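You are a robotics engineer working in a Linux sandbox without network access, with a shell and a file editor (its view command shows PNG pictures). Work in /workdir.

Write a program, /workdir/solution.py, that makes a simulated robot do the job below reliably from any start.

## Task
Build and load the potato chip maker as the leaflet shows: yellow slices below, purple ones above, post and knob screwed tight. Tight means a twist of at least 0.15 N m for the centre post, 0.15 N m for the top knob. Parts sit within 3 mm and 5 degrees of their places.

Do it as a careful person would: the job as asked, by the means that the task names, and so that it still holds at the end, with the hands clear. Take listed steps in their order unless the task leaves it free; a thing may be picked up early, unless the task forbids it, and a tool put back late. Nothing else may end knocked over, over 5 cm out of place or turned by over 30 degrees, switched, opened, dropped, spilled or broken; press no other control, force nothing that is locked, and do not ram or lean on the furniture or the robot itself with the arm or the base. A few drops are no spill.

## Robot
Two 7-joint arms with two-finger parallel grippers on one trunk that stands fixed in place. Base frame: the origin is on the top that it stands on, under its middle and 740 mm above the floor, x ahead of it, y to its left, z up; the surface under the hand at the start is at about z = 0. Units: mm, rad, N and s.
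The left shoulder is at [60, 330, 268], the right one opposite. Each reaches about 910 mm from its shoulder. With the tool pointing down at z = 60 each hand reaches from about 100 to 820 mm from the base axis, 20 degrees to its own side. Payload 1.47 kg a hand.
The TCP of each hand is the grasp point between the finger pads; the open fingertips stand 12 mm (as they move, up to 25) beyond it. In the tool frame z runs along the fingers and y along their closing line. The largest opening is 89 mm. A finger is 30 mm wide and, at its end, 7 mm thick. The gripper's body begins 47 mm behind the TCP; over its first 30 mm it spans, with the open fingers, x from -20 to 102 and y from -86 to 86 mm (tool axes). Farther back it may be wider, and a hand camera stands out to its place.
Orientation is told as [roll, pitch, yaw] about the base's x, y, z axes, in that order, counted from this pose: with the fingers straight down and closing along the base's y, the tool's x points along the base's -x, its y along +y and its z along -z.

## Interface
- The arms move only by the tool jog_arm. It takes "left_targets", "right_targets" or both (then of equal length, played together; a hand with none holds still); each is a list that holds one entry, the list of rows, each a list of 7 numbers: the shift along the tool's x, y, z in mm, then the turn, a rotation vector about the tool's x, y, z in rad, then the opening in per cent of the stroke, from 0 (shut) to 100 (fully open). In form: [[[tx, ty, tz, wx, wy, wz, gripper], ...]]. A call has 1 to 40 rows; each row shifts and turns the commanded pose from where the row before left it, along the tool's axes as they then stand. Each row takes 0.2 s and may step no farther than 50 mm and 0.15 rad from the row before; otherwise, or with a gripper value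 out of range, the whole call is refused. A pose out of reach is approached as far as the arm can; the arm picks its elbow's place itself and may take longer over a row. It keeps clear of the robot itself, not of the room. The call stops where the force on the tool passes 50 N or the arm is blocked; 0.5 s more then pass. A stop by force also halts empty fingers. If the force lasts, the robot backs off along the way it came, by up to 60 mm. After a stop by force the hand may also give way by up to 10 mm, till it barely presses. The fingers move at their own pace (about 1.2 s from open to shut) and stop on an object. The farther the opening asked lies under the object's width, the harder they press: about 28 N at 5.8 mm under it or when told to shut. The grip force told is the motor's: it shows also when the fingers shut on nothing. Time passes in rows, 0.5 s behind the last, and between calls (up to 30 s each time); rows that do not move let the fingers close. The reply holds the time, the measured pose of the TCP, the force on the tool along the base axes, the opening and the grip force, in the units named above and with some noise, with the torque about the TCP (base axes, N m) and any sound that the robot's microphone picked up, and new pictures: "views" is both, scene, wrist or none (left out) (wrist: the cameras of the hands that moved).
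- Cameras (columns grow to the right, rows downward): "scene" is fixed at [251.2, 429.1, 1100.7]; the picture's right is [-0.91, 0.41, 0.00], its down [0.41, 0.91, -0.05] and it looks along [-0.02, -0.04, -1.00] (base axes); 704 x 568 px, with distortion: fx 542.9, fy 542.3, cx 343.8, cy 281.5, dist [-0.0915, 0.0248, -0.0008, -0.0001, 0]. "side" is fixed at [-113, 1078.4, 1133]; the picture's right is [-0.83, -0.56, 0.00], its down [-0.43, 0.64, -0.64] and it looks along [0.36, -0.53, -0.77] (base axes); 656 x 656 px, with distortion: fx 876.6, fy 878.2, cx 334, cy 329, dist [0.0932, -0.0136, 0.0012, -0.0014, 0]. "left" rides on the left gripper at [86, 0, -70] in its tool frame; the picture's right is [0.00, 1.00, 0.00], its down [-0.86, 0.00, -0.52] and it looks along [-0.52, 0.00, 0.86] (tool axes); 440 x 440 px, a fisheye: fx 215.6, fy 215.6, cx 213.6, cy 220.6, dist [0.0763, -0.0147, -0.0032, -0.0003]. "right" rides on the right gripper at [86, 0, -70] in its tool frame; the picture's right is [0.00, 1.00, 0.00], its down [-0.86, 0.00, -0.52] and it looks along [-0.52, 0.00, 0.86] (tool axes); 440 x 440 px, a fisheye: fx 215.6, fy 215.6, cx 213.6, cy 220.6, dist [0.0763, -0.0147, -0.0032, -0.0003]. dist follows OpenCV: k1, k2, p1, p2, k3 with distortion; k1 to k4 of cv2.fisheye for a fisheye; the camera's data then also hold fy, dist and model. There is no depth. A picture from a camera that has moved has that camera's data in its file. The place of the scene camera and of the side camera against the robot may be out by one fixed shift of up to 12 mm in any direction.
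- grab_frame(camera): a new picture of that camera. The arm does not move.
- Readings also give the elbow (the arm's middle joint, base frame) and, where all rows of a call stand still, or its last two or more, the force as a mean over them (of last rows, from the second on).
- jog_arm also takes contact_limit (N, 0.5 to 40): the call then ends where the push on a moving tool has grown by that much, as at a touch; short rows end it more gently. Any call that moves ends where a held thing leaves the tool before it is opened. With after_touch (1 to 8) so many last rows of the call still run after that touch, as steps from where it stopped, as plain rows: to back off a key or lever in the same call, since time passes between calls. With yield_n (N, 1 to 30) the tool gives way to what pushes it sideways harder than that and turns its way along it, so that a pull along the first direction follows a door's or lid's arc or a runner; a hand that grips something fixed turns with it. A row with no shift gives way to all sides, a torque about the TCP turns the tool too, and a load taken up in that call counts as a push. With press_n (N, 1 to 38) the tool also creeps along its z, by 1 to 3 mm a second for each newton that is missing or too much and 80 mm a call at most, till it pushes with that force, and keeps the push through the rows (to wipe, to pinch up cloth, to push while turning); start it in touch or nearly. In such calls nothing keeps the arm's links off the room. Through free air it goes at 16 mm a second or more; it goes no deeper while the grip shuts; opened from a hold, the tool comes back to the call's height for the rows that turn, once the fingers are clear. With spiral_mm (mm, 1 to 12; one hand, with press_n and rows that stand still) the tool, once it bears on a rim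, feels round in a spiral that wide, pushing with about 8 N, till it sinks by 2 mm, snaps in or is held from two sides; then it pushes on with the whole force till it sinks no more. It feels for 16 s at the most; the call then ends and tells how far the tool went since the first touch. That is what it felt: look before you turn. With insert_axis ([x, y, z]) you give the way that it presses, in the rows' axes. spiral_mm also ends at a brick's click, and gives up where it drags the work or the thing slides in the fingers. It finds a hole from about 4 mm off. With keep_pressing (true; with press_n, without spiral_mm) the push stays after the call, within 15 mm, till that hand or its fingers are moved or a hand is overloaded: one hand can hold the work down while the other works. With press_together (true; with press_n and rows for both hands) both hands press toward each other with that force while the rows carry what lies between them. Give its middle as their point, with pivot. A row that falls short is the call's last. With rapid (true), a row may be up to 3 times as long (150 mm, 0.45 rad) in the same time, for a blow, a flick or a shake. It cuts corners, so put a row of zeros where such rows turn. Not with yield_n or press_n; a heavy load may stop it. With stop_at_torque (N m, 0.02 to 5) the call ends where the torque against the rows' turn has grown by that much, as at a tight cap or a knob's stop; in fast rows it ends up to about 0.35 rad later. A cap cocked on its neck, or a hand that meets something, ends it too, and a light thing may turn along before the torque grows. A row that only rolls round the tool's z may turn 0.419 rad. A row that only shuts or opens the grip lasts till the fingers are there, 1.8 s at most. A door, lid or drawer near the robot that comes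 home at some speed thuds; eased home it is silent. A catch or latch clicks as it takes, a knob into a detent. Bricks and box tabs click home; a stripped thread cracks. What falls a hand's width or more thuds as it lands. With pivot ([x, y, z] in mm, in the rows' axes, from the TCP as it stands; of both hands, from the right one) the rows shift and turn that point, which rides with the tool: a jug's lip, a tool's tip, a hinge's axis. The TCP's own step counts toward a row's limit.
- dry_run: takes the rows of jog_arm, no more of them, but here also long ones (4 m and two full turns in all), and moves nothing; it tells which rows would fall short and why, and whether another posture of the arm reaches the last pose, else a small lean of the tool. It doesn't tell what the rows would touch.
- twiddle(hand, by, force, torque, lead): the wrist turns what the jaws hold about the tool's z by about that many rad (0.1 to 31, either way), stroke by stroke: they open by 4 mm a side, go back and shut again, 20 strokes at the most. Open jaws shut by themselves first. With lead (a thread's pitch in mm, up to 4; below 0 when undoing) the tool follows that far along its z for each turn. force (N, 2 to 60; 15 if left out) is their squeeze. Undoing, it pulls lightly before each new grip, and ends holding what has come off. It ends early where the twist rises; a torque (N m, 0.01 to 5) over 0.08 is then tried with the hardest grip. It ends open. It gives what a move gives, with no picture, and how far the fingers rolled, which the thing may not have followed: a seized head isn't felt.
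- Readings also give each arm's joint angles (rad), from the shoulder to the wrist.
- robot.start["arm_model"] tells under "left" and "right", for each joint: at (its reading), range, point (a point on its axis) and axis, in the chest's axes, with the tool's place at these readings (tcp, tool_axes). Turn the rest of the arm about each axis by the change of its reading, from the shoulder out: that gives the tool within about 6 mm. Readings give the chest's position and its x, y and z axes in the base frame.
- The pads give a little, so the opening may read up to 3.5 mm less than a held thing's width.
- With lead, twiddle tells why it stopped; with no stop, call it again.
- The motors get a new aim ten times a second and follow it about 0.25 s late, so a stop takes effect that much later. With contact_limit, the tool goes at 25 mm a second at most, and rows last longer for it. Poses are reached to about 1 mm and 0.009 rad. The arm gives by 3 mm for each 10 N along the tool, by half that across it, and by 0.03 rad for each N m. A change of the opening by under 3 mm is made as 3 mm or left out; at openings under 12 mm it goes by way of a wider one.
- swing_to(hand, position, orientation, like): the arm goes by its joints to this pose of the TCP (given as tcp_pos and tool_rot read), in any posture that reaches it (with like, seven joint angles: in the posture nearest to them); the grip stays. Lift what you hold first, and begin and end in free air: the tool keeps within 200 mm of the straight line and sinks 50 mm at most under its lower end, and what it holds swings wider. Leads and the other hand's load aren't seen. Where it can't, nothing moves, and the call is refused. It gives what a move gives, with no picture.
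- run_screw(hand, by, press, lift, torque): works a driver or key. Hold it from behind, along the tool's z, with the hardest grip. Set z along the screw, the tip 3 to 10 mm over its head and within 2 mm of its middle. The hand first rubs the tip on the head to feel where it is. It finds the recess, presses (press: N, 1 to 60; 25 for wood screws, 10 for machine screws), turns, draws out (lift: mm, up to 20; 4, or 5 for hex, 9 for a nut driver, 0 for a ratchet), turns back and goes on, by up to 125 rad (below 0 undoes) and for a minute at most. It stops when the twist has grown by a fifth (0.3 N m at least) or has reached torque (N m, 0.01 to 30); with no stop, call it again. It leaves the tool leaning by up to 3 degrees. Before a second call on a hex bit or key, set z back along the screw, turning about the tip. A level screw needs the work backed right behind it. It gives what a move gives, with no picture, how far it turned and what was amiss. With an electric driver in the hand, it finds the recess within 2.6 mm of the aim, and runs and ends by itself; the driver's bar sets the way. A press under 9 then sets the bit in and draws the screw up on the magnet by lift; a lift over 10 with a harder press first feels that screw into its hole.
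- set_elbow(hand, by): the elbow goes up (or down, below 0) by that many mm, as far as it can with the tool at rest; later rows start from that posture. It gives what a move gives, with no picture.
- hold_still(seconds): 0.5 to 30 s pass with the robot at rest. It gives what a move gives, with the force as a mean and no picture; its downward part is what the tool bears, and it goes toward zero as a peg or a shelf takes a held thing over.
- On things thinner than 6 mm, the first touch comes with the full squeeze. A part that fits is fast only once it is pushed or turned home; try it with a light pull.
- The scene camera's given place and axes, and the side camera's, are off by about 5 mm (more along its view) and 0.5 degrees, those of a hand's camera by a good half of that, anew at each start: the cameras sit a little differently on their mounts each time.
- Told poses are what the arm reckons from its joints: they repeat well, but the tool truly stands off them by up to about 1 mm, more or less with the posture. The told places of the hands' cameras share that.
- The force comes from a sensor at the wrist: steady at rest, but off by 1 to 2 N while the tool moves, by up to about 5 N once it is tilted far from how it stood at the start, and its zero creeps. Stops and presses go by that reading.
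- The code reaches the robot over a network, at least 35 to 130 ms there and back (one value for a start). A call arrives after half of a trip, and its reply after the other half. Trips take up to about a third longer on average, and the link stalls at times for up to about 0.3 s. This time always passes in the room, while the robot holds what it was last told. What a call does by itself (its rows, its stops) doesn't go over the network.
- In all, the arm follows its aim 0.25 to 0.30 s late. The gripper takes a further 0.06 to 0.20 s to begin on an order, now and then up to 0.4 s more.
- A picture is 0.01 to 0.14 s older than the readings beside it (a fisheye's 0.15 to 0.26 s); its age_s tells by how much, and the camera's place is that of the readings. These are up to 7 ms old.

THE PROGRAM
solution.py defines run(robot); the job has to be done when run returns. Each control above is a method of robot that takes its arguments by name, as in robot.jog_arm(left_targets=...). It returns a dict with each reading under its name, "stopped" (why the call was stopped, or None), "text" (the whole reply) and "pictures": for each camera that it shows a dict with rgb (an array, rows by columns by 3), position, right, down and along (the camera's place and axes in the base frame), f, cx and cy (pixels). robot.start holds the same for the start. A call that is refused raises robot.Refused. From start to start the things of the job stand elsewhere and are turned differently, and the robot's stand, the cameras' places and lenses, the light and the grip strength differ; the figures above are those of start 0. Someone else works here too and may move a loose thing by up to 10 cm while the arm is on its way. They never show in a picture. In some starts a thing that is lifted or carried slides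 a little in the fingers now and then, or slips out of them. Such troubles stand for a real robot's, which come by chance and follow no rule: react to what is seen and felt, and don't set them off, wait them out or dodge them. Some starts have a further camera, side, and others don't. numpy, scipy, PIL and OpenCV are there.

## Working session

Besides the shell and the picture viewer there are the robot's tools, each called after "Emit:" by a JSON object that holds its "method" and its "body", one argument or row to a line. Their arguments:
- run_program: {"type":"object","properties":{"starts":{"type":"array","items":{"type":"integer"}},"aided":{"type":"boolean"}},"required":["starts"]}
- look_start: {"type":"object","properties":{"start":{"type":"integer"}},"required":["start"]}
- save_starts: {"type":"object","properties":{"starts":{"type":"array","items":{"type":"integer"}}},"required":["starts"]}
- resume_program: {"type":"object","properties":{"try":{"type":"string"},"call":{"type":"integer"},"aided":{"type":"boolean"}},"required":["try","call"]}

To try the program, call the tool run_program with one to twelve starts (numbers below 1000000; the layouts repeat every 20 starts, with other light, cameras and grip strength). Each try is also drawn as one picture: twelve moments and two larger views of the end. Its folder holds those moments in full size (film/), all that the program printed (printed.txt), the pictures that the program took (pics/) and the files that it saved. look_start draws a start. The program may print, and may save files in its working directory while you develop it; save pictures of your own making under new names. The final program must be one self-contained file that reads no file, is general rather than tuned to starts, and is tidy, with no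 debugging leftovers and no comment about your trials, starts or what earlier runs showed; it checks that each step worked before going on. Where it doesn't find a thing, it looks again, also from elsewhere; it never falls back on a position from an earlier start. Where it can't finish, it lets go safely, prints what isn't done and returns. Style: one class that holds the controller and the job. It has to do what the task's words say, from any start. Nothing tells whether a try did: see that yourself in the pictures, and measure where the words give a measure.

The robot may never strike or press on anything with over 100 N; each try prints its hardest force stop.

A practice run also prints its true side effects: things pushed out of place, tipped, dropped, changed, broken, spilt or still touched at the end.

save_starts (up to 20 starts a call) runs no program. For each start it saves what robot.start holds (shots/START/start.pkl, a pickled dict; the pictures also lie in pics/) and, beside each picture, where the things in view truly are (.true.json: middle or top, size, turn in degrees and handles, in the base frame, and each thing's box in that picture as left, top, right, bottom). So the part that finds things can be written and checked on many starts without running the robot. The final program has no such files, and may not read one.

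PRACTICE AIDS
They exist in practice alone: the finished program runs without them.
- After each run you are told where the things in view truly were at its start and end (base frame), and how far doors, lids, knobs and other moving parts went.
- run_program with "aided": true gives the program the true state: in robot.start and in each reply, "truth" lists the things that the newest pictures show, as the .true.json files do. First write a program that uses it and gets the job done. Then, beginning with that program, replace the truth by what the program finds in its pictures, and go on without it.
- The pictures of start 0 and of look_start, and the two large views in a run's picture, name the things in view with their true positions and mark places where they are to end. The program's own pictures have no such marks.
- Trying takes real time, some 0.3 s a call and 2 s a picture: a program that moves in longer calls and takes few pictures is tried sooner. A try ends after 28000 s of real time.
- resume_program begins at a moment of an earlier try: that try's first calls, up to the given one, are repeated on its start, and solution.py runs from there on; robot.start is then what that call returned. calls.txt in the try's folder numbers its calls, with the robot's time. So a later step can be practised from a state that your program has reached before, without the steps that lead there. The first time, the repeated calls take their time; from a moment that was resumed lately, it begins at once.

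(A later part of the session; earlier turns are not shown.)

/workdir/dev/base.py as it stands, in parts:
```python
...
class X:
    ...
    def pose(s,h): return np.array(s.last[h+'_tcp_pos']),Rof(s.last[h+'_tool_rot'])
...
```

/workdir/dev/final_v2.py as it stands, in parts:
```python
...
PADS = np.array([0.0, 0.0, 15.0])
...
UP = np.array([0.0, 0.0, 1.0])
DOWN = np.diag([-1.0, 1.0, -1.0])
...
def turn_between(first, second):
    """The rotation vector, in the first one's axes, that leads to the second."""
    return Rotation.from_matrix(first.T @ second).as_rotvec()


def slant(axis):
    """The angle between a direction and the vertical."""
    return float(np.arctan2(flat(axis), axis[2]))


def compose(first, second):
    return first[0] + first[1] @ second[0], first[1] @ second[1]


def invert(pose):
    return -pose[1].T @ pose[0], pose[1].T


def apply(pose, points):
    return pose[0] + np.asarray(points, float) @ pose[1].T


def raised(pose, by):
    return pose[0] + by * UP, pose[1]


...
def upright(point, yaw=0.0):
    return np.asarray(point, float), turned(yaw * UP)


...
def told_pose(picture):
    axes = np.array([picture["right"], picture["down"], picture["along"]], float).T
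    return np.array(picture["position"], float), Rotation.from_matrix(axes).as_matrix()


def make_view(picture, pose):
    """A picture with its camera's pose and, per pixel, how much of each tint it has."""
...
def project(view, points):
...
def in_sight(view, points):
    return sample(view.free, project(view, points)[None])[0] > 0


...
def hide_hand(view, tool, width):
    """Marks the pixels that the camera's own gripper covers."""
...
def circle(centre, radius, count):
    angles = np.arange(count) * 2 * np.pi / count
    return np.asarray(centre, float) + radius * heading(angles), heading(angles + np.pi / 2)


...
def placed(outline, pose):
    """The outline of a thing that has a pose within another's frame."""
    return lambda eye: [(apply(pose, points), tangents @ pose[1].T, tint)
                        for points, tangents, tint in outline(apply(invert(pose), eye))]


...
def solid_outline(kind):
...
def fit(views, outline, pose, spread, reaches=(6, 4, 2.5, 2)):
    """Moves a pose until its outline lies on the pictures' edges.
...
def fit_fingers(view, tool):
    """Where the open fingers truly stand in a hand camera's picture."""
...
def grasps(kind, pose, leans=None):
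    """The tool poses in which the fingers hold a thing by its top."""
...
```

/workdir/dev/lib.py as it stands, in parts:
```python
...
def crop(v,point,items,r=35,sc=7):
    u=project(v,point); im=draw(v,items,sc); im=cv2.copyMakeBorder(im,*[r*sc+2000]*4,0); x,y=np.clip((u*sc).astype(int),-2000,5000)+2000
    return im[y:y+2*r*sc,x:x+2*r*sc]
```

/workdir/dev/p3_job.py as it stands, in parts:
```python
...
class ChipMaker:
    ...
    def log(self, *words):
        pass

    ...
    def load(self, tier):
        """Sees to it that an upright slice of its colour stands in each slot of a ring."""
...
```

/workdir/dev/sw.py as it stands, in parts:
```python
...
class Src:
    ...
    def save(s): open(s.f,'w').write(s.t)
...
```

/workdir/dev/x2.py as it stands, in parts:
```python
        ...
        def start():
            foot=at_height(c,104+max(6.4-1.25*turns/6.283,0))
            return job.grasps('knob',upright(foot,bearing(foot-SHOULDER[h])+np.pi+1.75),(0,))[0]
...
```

View /workdir/runs/051_start412/film.png

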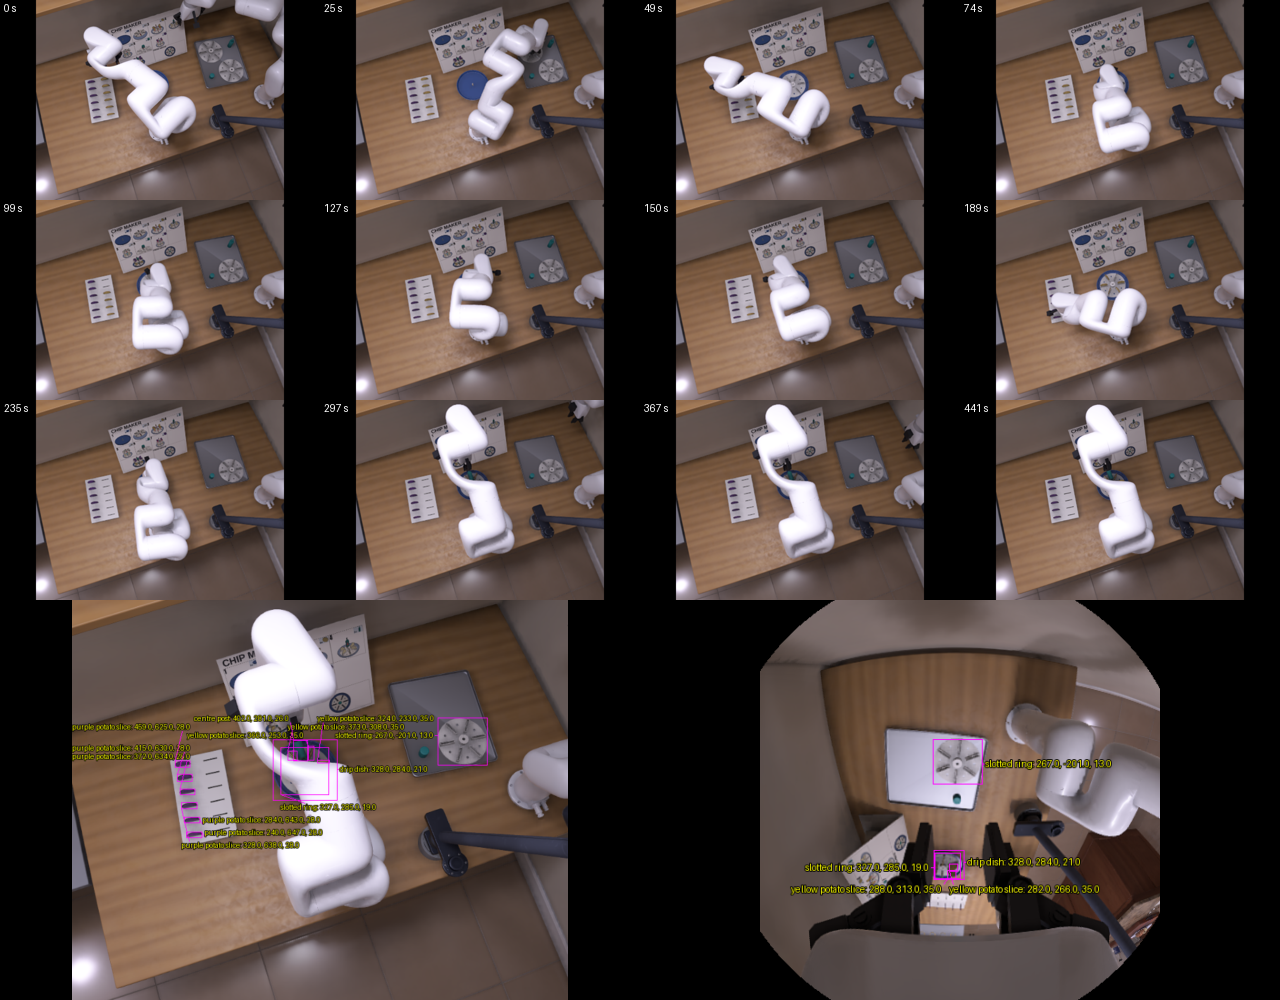

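```bash
cd /workdir; ls runs/051_start412 runs/051_start412/pics | tr '\n' ' '; echo; sed -n 135,215p runs/051_start412/calls.txt | tr '\n' ';'
```

```text
runs/051_start412: calls.txt film film.png pics printed.txt solution.py  runs/051_start412/pics: 000_left.json 000_left.png 000_right.json 000_right.png 000_scene.json 000_scene.png 000_side.json 000_side.png 001_left.json 001_left.png 002_right.json 002_right.png 009_left.json 009_left.png 013_left.json 013_left.png 023_left.json 023_left.png 034_left.json 034_left.png 035_left.json 035_left.png 039_left.json 039_left.png 041_left.json 041_left.png 045_left.json 045_left.png 055_left.json 055_left.png 067_left.json 067_left.png 080_left.json 080_left.png 090_left.json 090_left.png 103_left.json 103_left.png 116_left.json 116_left.png 126_left.json 126_left.png 139_left.json 139_left.png 149_left.json 149_left.png 158_left.json 158_left.png 167_left.json 167_left.png 176_left.json 176_left.png 180_left.json 180_left.png 183_left.json 183_left.png 187_left.json 187_left.png 196_left.json 196_left.png 210_left.json 210_left.png 213_left.json 213_left.png 216_left.json 216_left.png 219_left.json 219_left.png 222_left.json 222_left.png 224_left.json 224_left.png 233_right.json 233_right.png 249_left.json 249_left.png 251_left.json 251_left.png 254_left.json 254_left.png 262_right.json 262_right.png 276_left.json 276_left.png 278_left.json 278_left.png 280_left.json 280_left.png 289_right.json 289_right.png 305_left.json 305_left.png 307_left.json 307_left.png 309_left.json 309_left.png 318_right.json 318_right.png 
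135 190.2 s jog_arm;136 191.4 s jog_arm;137 192.6 s jog_arm;138 194.7 s swing_to;139 195.6 s jog_arm;140 196.4 s jog_arm;141 197.5 s jog_arm;142 199.9 s jog_arm;143 201.3 s jog_arm;144 202.6 s jog_arm;145 204.2 s jog_arm;146 205.6 s swing_to;147 206.5 s jog_arm;148 207.3 s jog_arm;149 208.4 s jog_arm;150 211.1 s swing_to;151 211.9 s jog_arm;152 213.8 s swing_to;153 215.1 s jog_arm;154 215.8 s jog_arm;155 217.4 s jog_arm;156 219.8 s swing_to;157 220.8 s jog_arm;158 221.5 s jog_arm;159 222.7 s jog_arm;160 224.9 s jog_arm;161 226.7 s jog_arm;162 227.8 s jog_arm;163 229.2 s jog_arm;164 232.0 s swing_to;165 233.0 s jog_arm;166 233.8 s jog_arm;167 234.6 s jog_arm;168 235.4 s jog_arm;169 236.1 s jog_arm;170 236.9 s jog_arm;171 240.7 s jog_arm;172 241.8 s jog_arm;173 243.1 s jog_arm;174 244.9 s jog_arm;175 245.7 s jog_arm;176 246.7 s swing_to;177 247.5 s jog_arm;178 248.3 s jog_arm;179 249.7 s jog_arm;180 250.7 s jog_arm;181 251.5 s jog_arm;182 252.9 s jog_arm;183 253.9 s jog_arm;184 254.6 s jog_arm;185 256.1 s jog_arm;186 258.3 s swing_to;187 259.7 s jog_arm;188 262.3 s swing_to;189 263.0 s jog_arm;190 265.6 s swing_to;191 266.4 s jog_arm;192 269.1 s swing_to;193 270.0 s swing_to;194 271.9 s swing_to;195 273.7 s swing_to;196 275.4 s swing_to;197 280.2 s swing_to;198 281.9 s jog_arm;199 282.7 s jog_arm;200 283.5 s jog_arm;201 284.2 s jog_arm;202 285.0 s jog_arm;203 285.8 s jog_arm;204 287.3 s jog_arm;205 289.1 s jog_arm;206 290.6 s jog_arm;207 291.7 s jog_arm;208 296.5 s swing_to;209 298.0 s swing_to;210 299.9 s swing_to;211 301.8 s swing_to;212 302.6 s swing_to;213 307.0 s swing_to;214 307.8 s jog_arm;215 310.3 s swing_to;
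```

```bash
cd /workdir; python3 - <<'E'
from PIL import Image, ImageDraw
fs=['183_left','187_left','196_left','210_left','222_left','233_right']
W=Image.new('RGB',(1500,1000))
for i,f in enumerate(fs):
    im=Image.open(f'runs/051_start412/pics/{f}.png').convert('RGB').crop((70,60,370,360)).resize((500,500),Image.LANCZOS)
    ImageDraw.Draw(im).text((5,5),f,fill='yellow'); W.paste(im,(i%3*500,i//3*500))
W.save('v/post412.png')
E
for f in 183 187 196 210; do python3 -c "
import json;d=json.load(open('/workdir/runs/051_start412/pics/${f}_left.json'));print({k:d[k] for k in d if k in('position','along','right','age_s')})"; done
```

```text
{'position': [496.8, -284.1, 252.9], 'right': [-0.3405, -0.9402, 0.0059], 'along': [-0.3845, 0.1335, -0.9134], 'age_s': 0.179}
{'position': [461.8, -324.8, 224.3], 'right': [-0.8676, -0.4972, -0.0004], 'along': [-0.2015, 0.3524, -0.9139], 'age_s': 0.18}
{'position': [403.8, 283.5, 203.9], 'right': [-0.0052, -1.0, -0.0053], 'along': [-0.4094, 0.007, -0.9123], 'age_s': 0.192}
{'position': [411.0, 270.1, 246.4], 'right': [-0.1677, -0.9859, 0.0001], 'along': [-0.508, 0.0863, -0.857], 'age_s': 0.189}
```

View /workdir/v/post412.png

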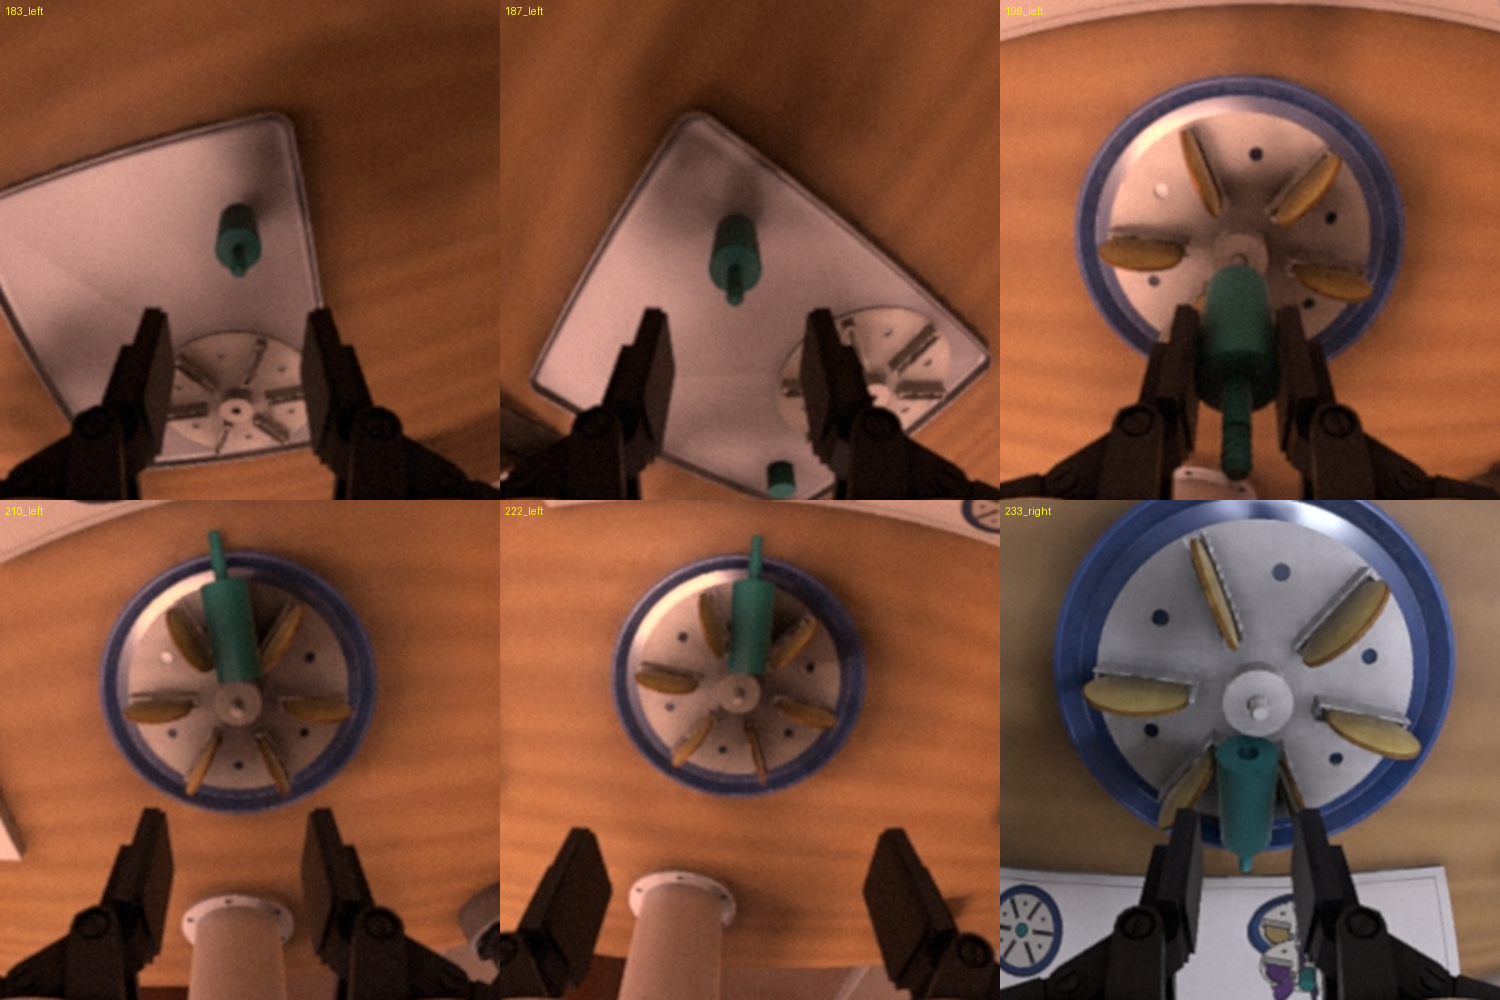

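```bash
cd /workdir; cat runs/051_start412/pics/196_left.json | head -c 700; echo; cat > dev/t30.py <<'E'
import sys,json,numpy as np,importlib.util
from PIL import Image
sp=importlib.util.spec_from_file_location('S',sys.argv[1] if len(sys.argv)>1 else '/workdir/dev/final_v2.py'); S=importlib.util.module_from_spec(sp); sp.loader.exec_module(S)
globals().update({k:v for k,v in vars(S).items() if not k.startswith('__')})
np.set_printoptions(suppress=True,precision=2)
R='/workdir/runs/051_start412/pics/'
def pic(n):
    d=json.load(open(R+n+'.json')); d['rgb']=np.array(Image.open(R+n+'.png').convert('RGB')); d.setdefault('f',d.get('fx')); return d
p0=pic('001_left'); t0=told_pose(p0)
import pickle,glob
st=pickle.load(open('/workdir/shots/412/start.pkl','rb'))
tool0=(np.array(st['left_tcp_pos']),Rotation.from_euler('xyz',st['left_tool_rot']).as_matrix()@DOWN)
nom=compose(invert(tool0),told_pose(st['pictures']['left']))
toolof=lambda p: compose(told_pose(p),invert(nom))
f=fit_fingers(make_view(p0,t0),toolof(p0)); mount=compose(invert(f.pose),t0); print('fingers',f.match,mount[0],nom[0])
def view(n,w):
    p=pic(n); t=toolof(p); v=make_view(p,compose(t,mount)); hide_hand(v,t,w); return v,t
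(a,_),(b,tb)=view('183_left',46),view('187_left',46)
s=fit([a,b],solid_outline('post'),upright([426,-260,3]),[4,4,2,0,0,0],(8,5,3,2)); print('post',s.pose[0],s.match)
gs=grasps('post',s.pose); g=min(gs,key=lambda g:np.linalg.norm(turn_between(g[1],tb[1]))); held=compose(invert(g),s.pose); print('held',held[0],np.degrees(slant(-g[1][:,2])))
v,tool=view('196_left',26.5); before=compose(tool,held); print('before',before[0])
pads=compose(tool,upright(PADS)); inner=compose(invert(pads),before); outline=placed(solid_outline('post'),inner)
im=cv2.resize(pic('196_left')['rgb'],None,fx=5,fy=5,interpolation=cv2.INTER_CUBIC); im=np.clip(im*1.8,0,255).astype(np.uint8); ims=[]
for drop in (None,0,6,12):
    if drop is None: pose=before
    else:
        r=fit([v],outline,raised(pads,-drop),[2,.2,2,.01,.05,0],(8,5,3,2)); pose=compose(r.pose,inner)
        print(drop,r.match,r.seen,apply(pose,45*UP)-apply(before,45*UP),turn_between(before[1],pose[1]),pose[0])
    j=im.copy()
    for pts,_,_ in solid_outline('post')(apply(invert(pose),v.pose[0])):
        for q,ok in zip(project(v,apply(pose,pts)),in_sight(v,apply(pose,pts))): cv2.circle(j,tuple(int(x) for x in (q+.5)*5),2,(255,255,0) if ok else (255,0,0),-1)
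    ims.append(j[950:1850,870:1270])
Image.fromarray(np.hstack(ims)).save('/workdir/v/post412b.png')
E
```

```text
{"position": [403.8, 283.5, 203.9], "right": [-0.0052, -1.0, -0.0053], "down": [-0.9123, 0.0026, 0.4094], "along": [-0.4094, 0.007, -0.9123], "f": 215.6, "cx": 213.6, "cy": 220.6, "fy": 215.6, "dist": [0.0763, -0.0147, -0.0032, -0.0003], "model": "fisheye", "age_s": 0.192}
```

Emit:
{"method": "save_starts", "body": {
  "starts": [412]
}}

```text
shots/412: start.pkl, pics/000_scene.true.json, pics/000_right.true.json, pics/000_left.true.json, pics/000_side.true.json
```

```bash
cd /workdir; python3 dev/t30.py
```

```text
fingers 1.0 [ 85.01   1.09 -69.87] [ 86.64  -0.03 -70.43]
post [ 425.99 -259.52    2.71] 0.8626760563380281
held [-5.48 -0.   59.58] 7.000000000000001
before [328.36 284.46  63.56]
0 0.7304347826086957 0.696969696969697 [-1.63  0.03 -0.66] [-0.02 -0.02  0.  ] [328.04 284.63  62.92]
6 0.7213114754098361 0.7484662576687117 [-2.33  0.08 -5.38] [ 0. -0.  0.] [326.11 284.75  58.18]
12 0.7301587301587301 0.802547770700637 [ -1.63   0.09 -12.91] [0.08 0.04 0.  ] [322.67 284.73  50.83]
```

View /workdir/v/post412b.png

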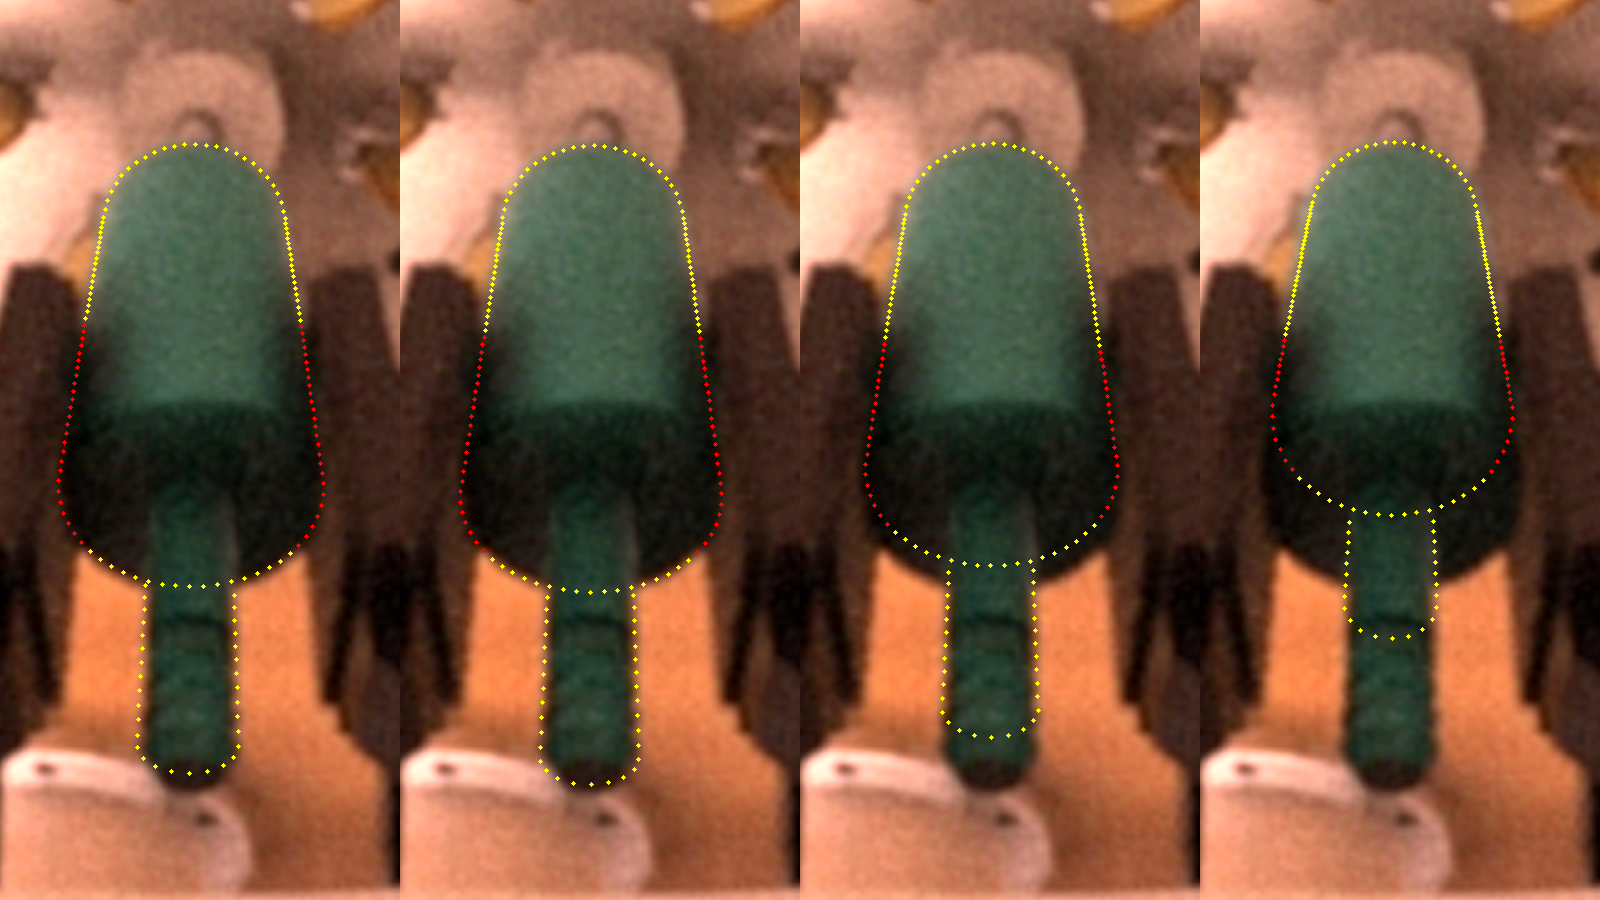

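```bash
cd /workdir; grep -n "def inspect_hold" -A26 dev/p3_job.py; grep -H "in hand post\|in hand knob" runs/0[2-4]*/log.txt | wc -l; python3 - <<'E'
import re,glob,numpy as np
for f in sorted(glob.glob('/workdir/runs/0*/log.txt')):
    for l in open(f):
        m=re.match(r'\[(\d+) \S+\] in hand (post|knob|ring) \[(.*?)\] \[(.*?)\] (\S+) (\S+)',l)
        if m:
            s=np.array(m[3].split(),float); t=np.array(m[4].split(),float)
            if int(f.split('/')[3][:3])>=25 and (np.linalg.norm(s)>2.5 or (float(m[6])<0.75 and m[2]!='ring')): print(f.split('/')[3],l.strip()[:100])
E
grep -h "slip on" runs/04[0-5]*/log.txt | awk '{print $5}' | sort -n | tr '\n' ' '
```

```text
429:    def inspect_hold(self, view):
430-        """Sees whether the held part has shifted in the fingers, then masks it in the view."""
431-        held, tool = self.held, self.tool(self.held.hand)
432-        before = compose(tool, held.pose)
433-        if held.kind == "ring":
434-            seen, bodies = fit_ring(view, before, [2, 2, 3, 0.03, 0.03, 0.05]), [cylinder(RING_R + 2, 0, SLOT_H)]
435-        else:
436-            pads = compose(tool, upright(PADS))
437-            inner = compose(invert(pads), before)
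438-            outline, bodies = placed(solid_outline(held.kind), inner), SOLIDS[held.kind][1]
439-            play = 0.0 if held.kind in COLOURS else 2.0  # a slice's rim is held by the very fingertips
440-            seen = best(fit([view], outline, raised(pads, -drop), [2, 0.2, play, 0.01, 0.05, 0], (8, 5, 3, 2))
441-                        for drop in {0, 3 * play, 6 * play})
442-            seen.pose = compose(seen.pose, inner)
443-        gripped = GRIPS[held.kind].at * UP
444-        shift, turn = apply(seen.pose, gripped) - apply(before, gripped), turn_between(before[1], seen.pose[1])
445-        self.log("in hand", held.kind, (shift @ tool[1]).round(1), np.degrees(before[1] @ turn @ tool[1]).round(1), round(seen.seen, 2), round(seen.match, 2))
446-        self.check_hold(seen.match > 0.3 or self.opening[held.hand] == 0)
447-        if seen.match > 0.55:
448-            shifted = np.linalg.norm(shift) > 2.5 or flat(turn) > 0.06
449-            held.pose = compose(invert(tool), seen.pose) if shifted else spun(held.pose, turn[2])
450-        for body in bodies:
451-            paint(view, view.free, apply(compose(tool, held.pose), body), 0)
452-
453-    def take(self, kind, goal):
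454-        """Picks up a standing part in a way that can bring it to a goal."""
455-        grip, pose = GRIPS[kind], self.place(kind)
219
029_start212 [173 257.2] in hand post [-1.6 -0.1 -0.1] [0.2 1.5 0. ] 0.7 0.74
030_start82 [434 713.9] in hand knob [-2.9  0.   2.3] [ 0.  -2.6 -0. ] 0.77 0.47
030_start82 [437 718.9] in hand knob [ 9.5 -0.1  8.1] [0. 0. 0.] 0.51 0.47
030_start82 [456 747.0] in hand knob [7.2 0.1 7.4] [-0.1  4.6 -0. ] 0.68 0.57
030_start82 [465 755.8] in hand knob [-2.6  0.1  5.9] [-0.  -2.7  0. ] 0.76 0.37
030_start82 [471 762.2] in hand knob [-2.7  0.   4.9] [-0.  -2.1  0. ] 0.74 0.43
030_start82 [477 768.6] in hand knob [-2.6  0.1  4.3] [-0.  -1.6 -0. ] 0.73 0.44
030_start82 [483 775.1] in hand knob [-0.7  0.   1.1] [-0.1 -1.1 -0. ] 0.69 0.39
030_start82 [492 784.5] in hand knob [-2.8  0.1  3.3] [-0.2 -1.4  0. ] 0.71 0.47
030_start82 [501 794.0] in hand knob [-2.8  0.1  3. ] [-0.1 -1.2  0. ] 0.71 0.42
030_start82 [507 800.7] in hand knob [-1.6  0.1  0.1] [-0.2 -1.1  0. ] 0.68 0.54
030_start82 [513 807.2] in hand knob [-2.6  0.2  1.7] [-0.2 -0.6  0. ] 0.69 0.44
030_start82 [522 816.8] in hand knob [-1.2  0.1 -0.4] [-0.3 -0.6 -0. ] 0.67 0.56
030_start82 [529 824.4] in hand knob [-1.3  0.1 -0.4] [-0.2 -0.7 -0. ] 0.67 0.53
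030_start82 [538 834.0] in hand knob [-1.   0.1 -0.8] [-0.2 -0.4 -0. ] 0.67 0.56
030_start82 [547 843.1] in hand knob [-1.4  0.1 -0.7] [-0.2 -0.7  0. ] 0.67 0.53
030_start82 [557 853.8] in hand knob [-2.8  0.2  1.5] [-0.2 -0.5 -0. ] 0.68 0.46
030_start82 [566 863.4] in hand knob [-1.2  0.1 -0.9] [-0.2 -0.5 -0. ] 0.66 0.49
030_start82 [575 872.4] in hand knob [-2.8  0.1  1.5] [-0.1 -0.5 -0. ] 0.67 0.44
030_start82 [584 882.0] in hand knob [-1.2  0.1 -1. ] [-0.1 -0.5  0. ] 0.66 0.49
030_start82 [591 889.8] in hand knob [-1.1  0.1 -1.1] [-0.2 -0.3 -0. ] 0.66 0.48
030_start82 [600 899.3] in hand knob [-2.7  0.1  1.3] [-0.1 -0.4  0. ] 0.67 0.42
030_start82 [606 906.4] in hand knob [-1.2  0.1 -1.2] [-0.2 -0.3 -0. ] 0.66 0.49
030_start82 [612 913.4] in hand knob [-1.2  0.1 -1.2] [-0.2 -0.3 -0. ] 0.66 0.59
030_start82 [618 920.2] in hand knob [-1.2  0.1 -1.4] [-0.2 -0.2 -0. ] 0.66 0.61
030_start82 [624 927.0] in hand knob [-1.2  0.1 -1.5] [-0.1 -0.2  0. ] 0.66 0.51
030_start82 [630 934.1] in hand knob [-1.1  0.1 -1.6] [-0.2 -0.   0. ] 0.66 0.57
030_start82 [637 941.7] in hand knob [-1.2  0.1 -1.5] [-0.2 -0.2 -0. ] 0.66 0.64
030_start82 [646 951.4] in hand knob [-1.2  0.  -1.6] [-0.1 -0.2  0. ] 0.65 0.52
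030_start82 [654 960.6] in hand knob [-1.3  0.1 -1.5] [-0.1 -0.3 -0. ] 0.66 0.56
030_start82 [660 967.5] in hand knob [-1.4  0.  -1.4] [-0.1 -0.4  0. ] 0.65 0.55
030_start82 [669 976.8] in hand knob [-1.4  0.  -1.4] [-0.  -0.5  0. ] 0.65 0.53
030_start82 [676 984.6] in hand knob [-1.   0.1 -2. ] [-0.2  0.1 -0. ] 0.63 0.61
030_start82 [682 991.6] in hand knob [-1.2  0.1 -1.8] [-0.2 -0.2  0. ] 0.63 0.58
030_start82 [688 998.7] in hand knob [-1.1  0.1 -1.9] [-0.1  0.  -0. ] 0.63 0.63
030_start82 [694 1006.0] in hand knob [-1.4  0.  -1.7] [-0.1 -0.2 -0. ] 0.63 0.56
030_start82 [703 1015.5] in hand knob [-1.3  0.1 -1.8] [-0.1 -0.2  0. ] 0.63 0.61
030_start82 [711 1024.1] in hand knob [-1.2  0.  -1.7] [-0.1 -0.1  0. ] 0.62 0.66
030_start87 [244 380.1] in hand post [-1.9 -0.2  2.1] [-0.2  2.7 -0. ] 0.73 0.85
031_start247 [188 279.8] in hand post [-2.8  0.2  1.6] [ 0.1  2.9 -0. ] 0.71 0.91
037_start100 [373 554.6] in hand knob [ 0.3 -0.  -1.2] [ 0.  -0.1 -0. ] 0.44 0.73
037_start103 [331 515.0] in hand ring [-0.5  0.   3.1] [ 0.1 -0.2 -7.8] 0.71 0.88
037_start111 [315 470.8] in hand post [-2.1  0.   2.3] [ 0.1  2.7 -0. ] 0.71 0.88
043_start100 [384 564.5] in hand knob [-0.4 -0.1  3.6] [ 0.   0.2 -0. ] 0.49 0.76
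043_start117 [604 901.4] in hand post [-2.6  0.   2.1] [-0.1  2.7 -0. ] 0.73 0.9
044_start212 [380 585.0] in hand knob [ 0.6 -0.   0.6] [-0.  -0.1 -0. ] 0.46 0.72
-0.56 -0.2 -0.11 0.11 0.16 0.19 0.32 0.34 0.34 0.36 0.37 0.37 0.38 0.38 0.42 0.43 0.43 0.44 0.44 0.46 0.47 0.47 0.48 0.48 0.5 0.54 0.59 0.61 0.62 0.63 0.65 0.69 0.71 0.72 0.75 0.79 0.9 0.94 0.99 1.04 1.09 1.11 1.14 1.15 1.18 1.23 1.31 1.54 1.86 5.4 5.43 5.51 5.9 5.97 6.08 6.26 6.29 6.36 6.44 6.81 6.87 6.93 7.13 7.16 7.19 7.32 7.36 7.39 7.63 7.67 7.92 8.03 8.06 8.09 8.44 8.47 8.51 8.68 8.74 8.87 8.88 8.89 8.92 8.96 8.99 9.06 9.07 9.24 9.39 9.47 9.52 9.56 9.59 9.64 9.8 10.36 10.68 10.8 10.99 11.04 11.18 11.37 11.72 11.87 11.87 11.97 11.99 12.0 12.0 12.32 12.42 12.64 12.76 13.07 13.52 13.62 
```

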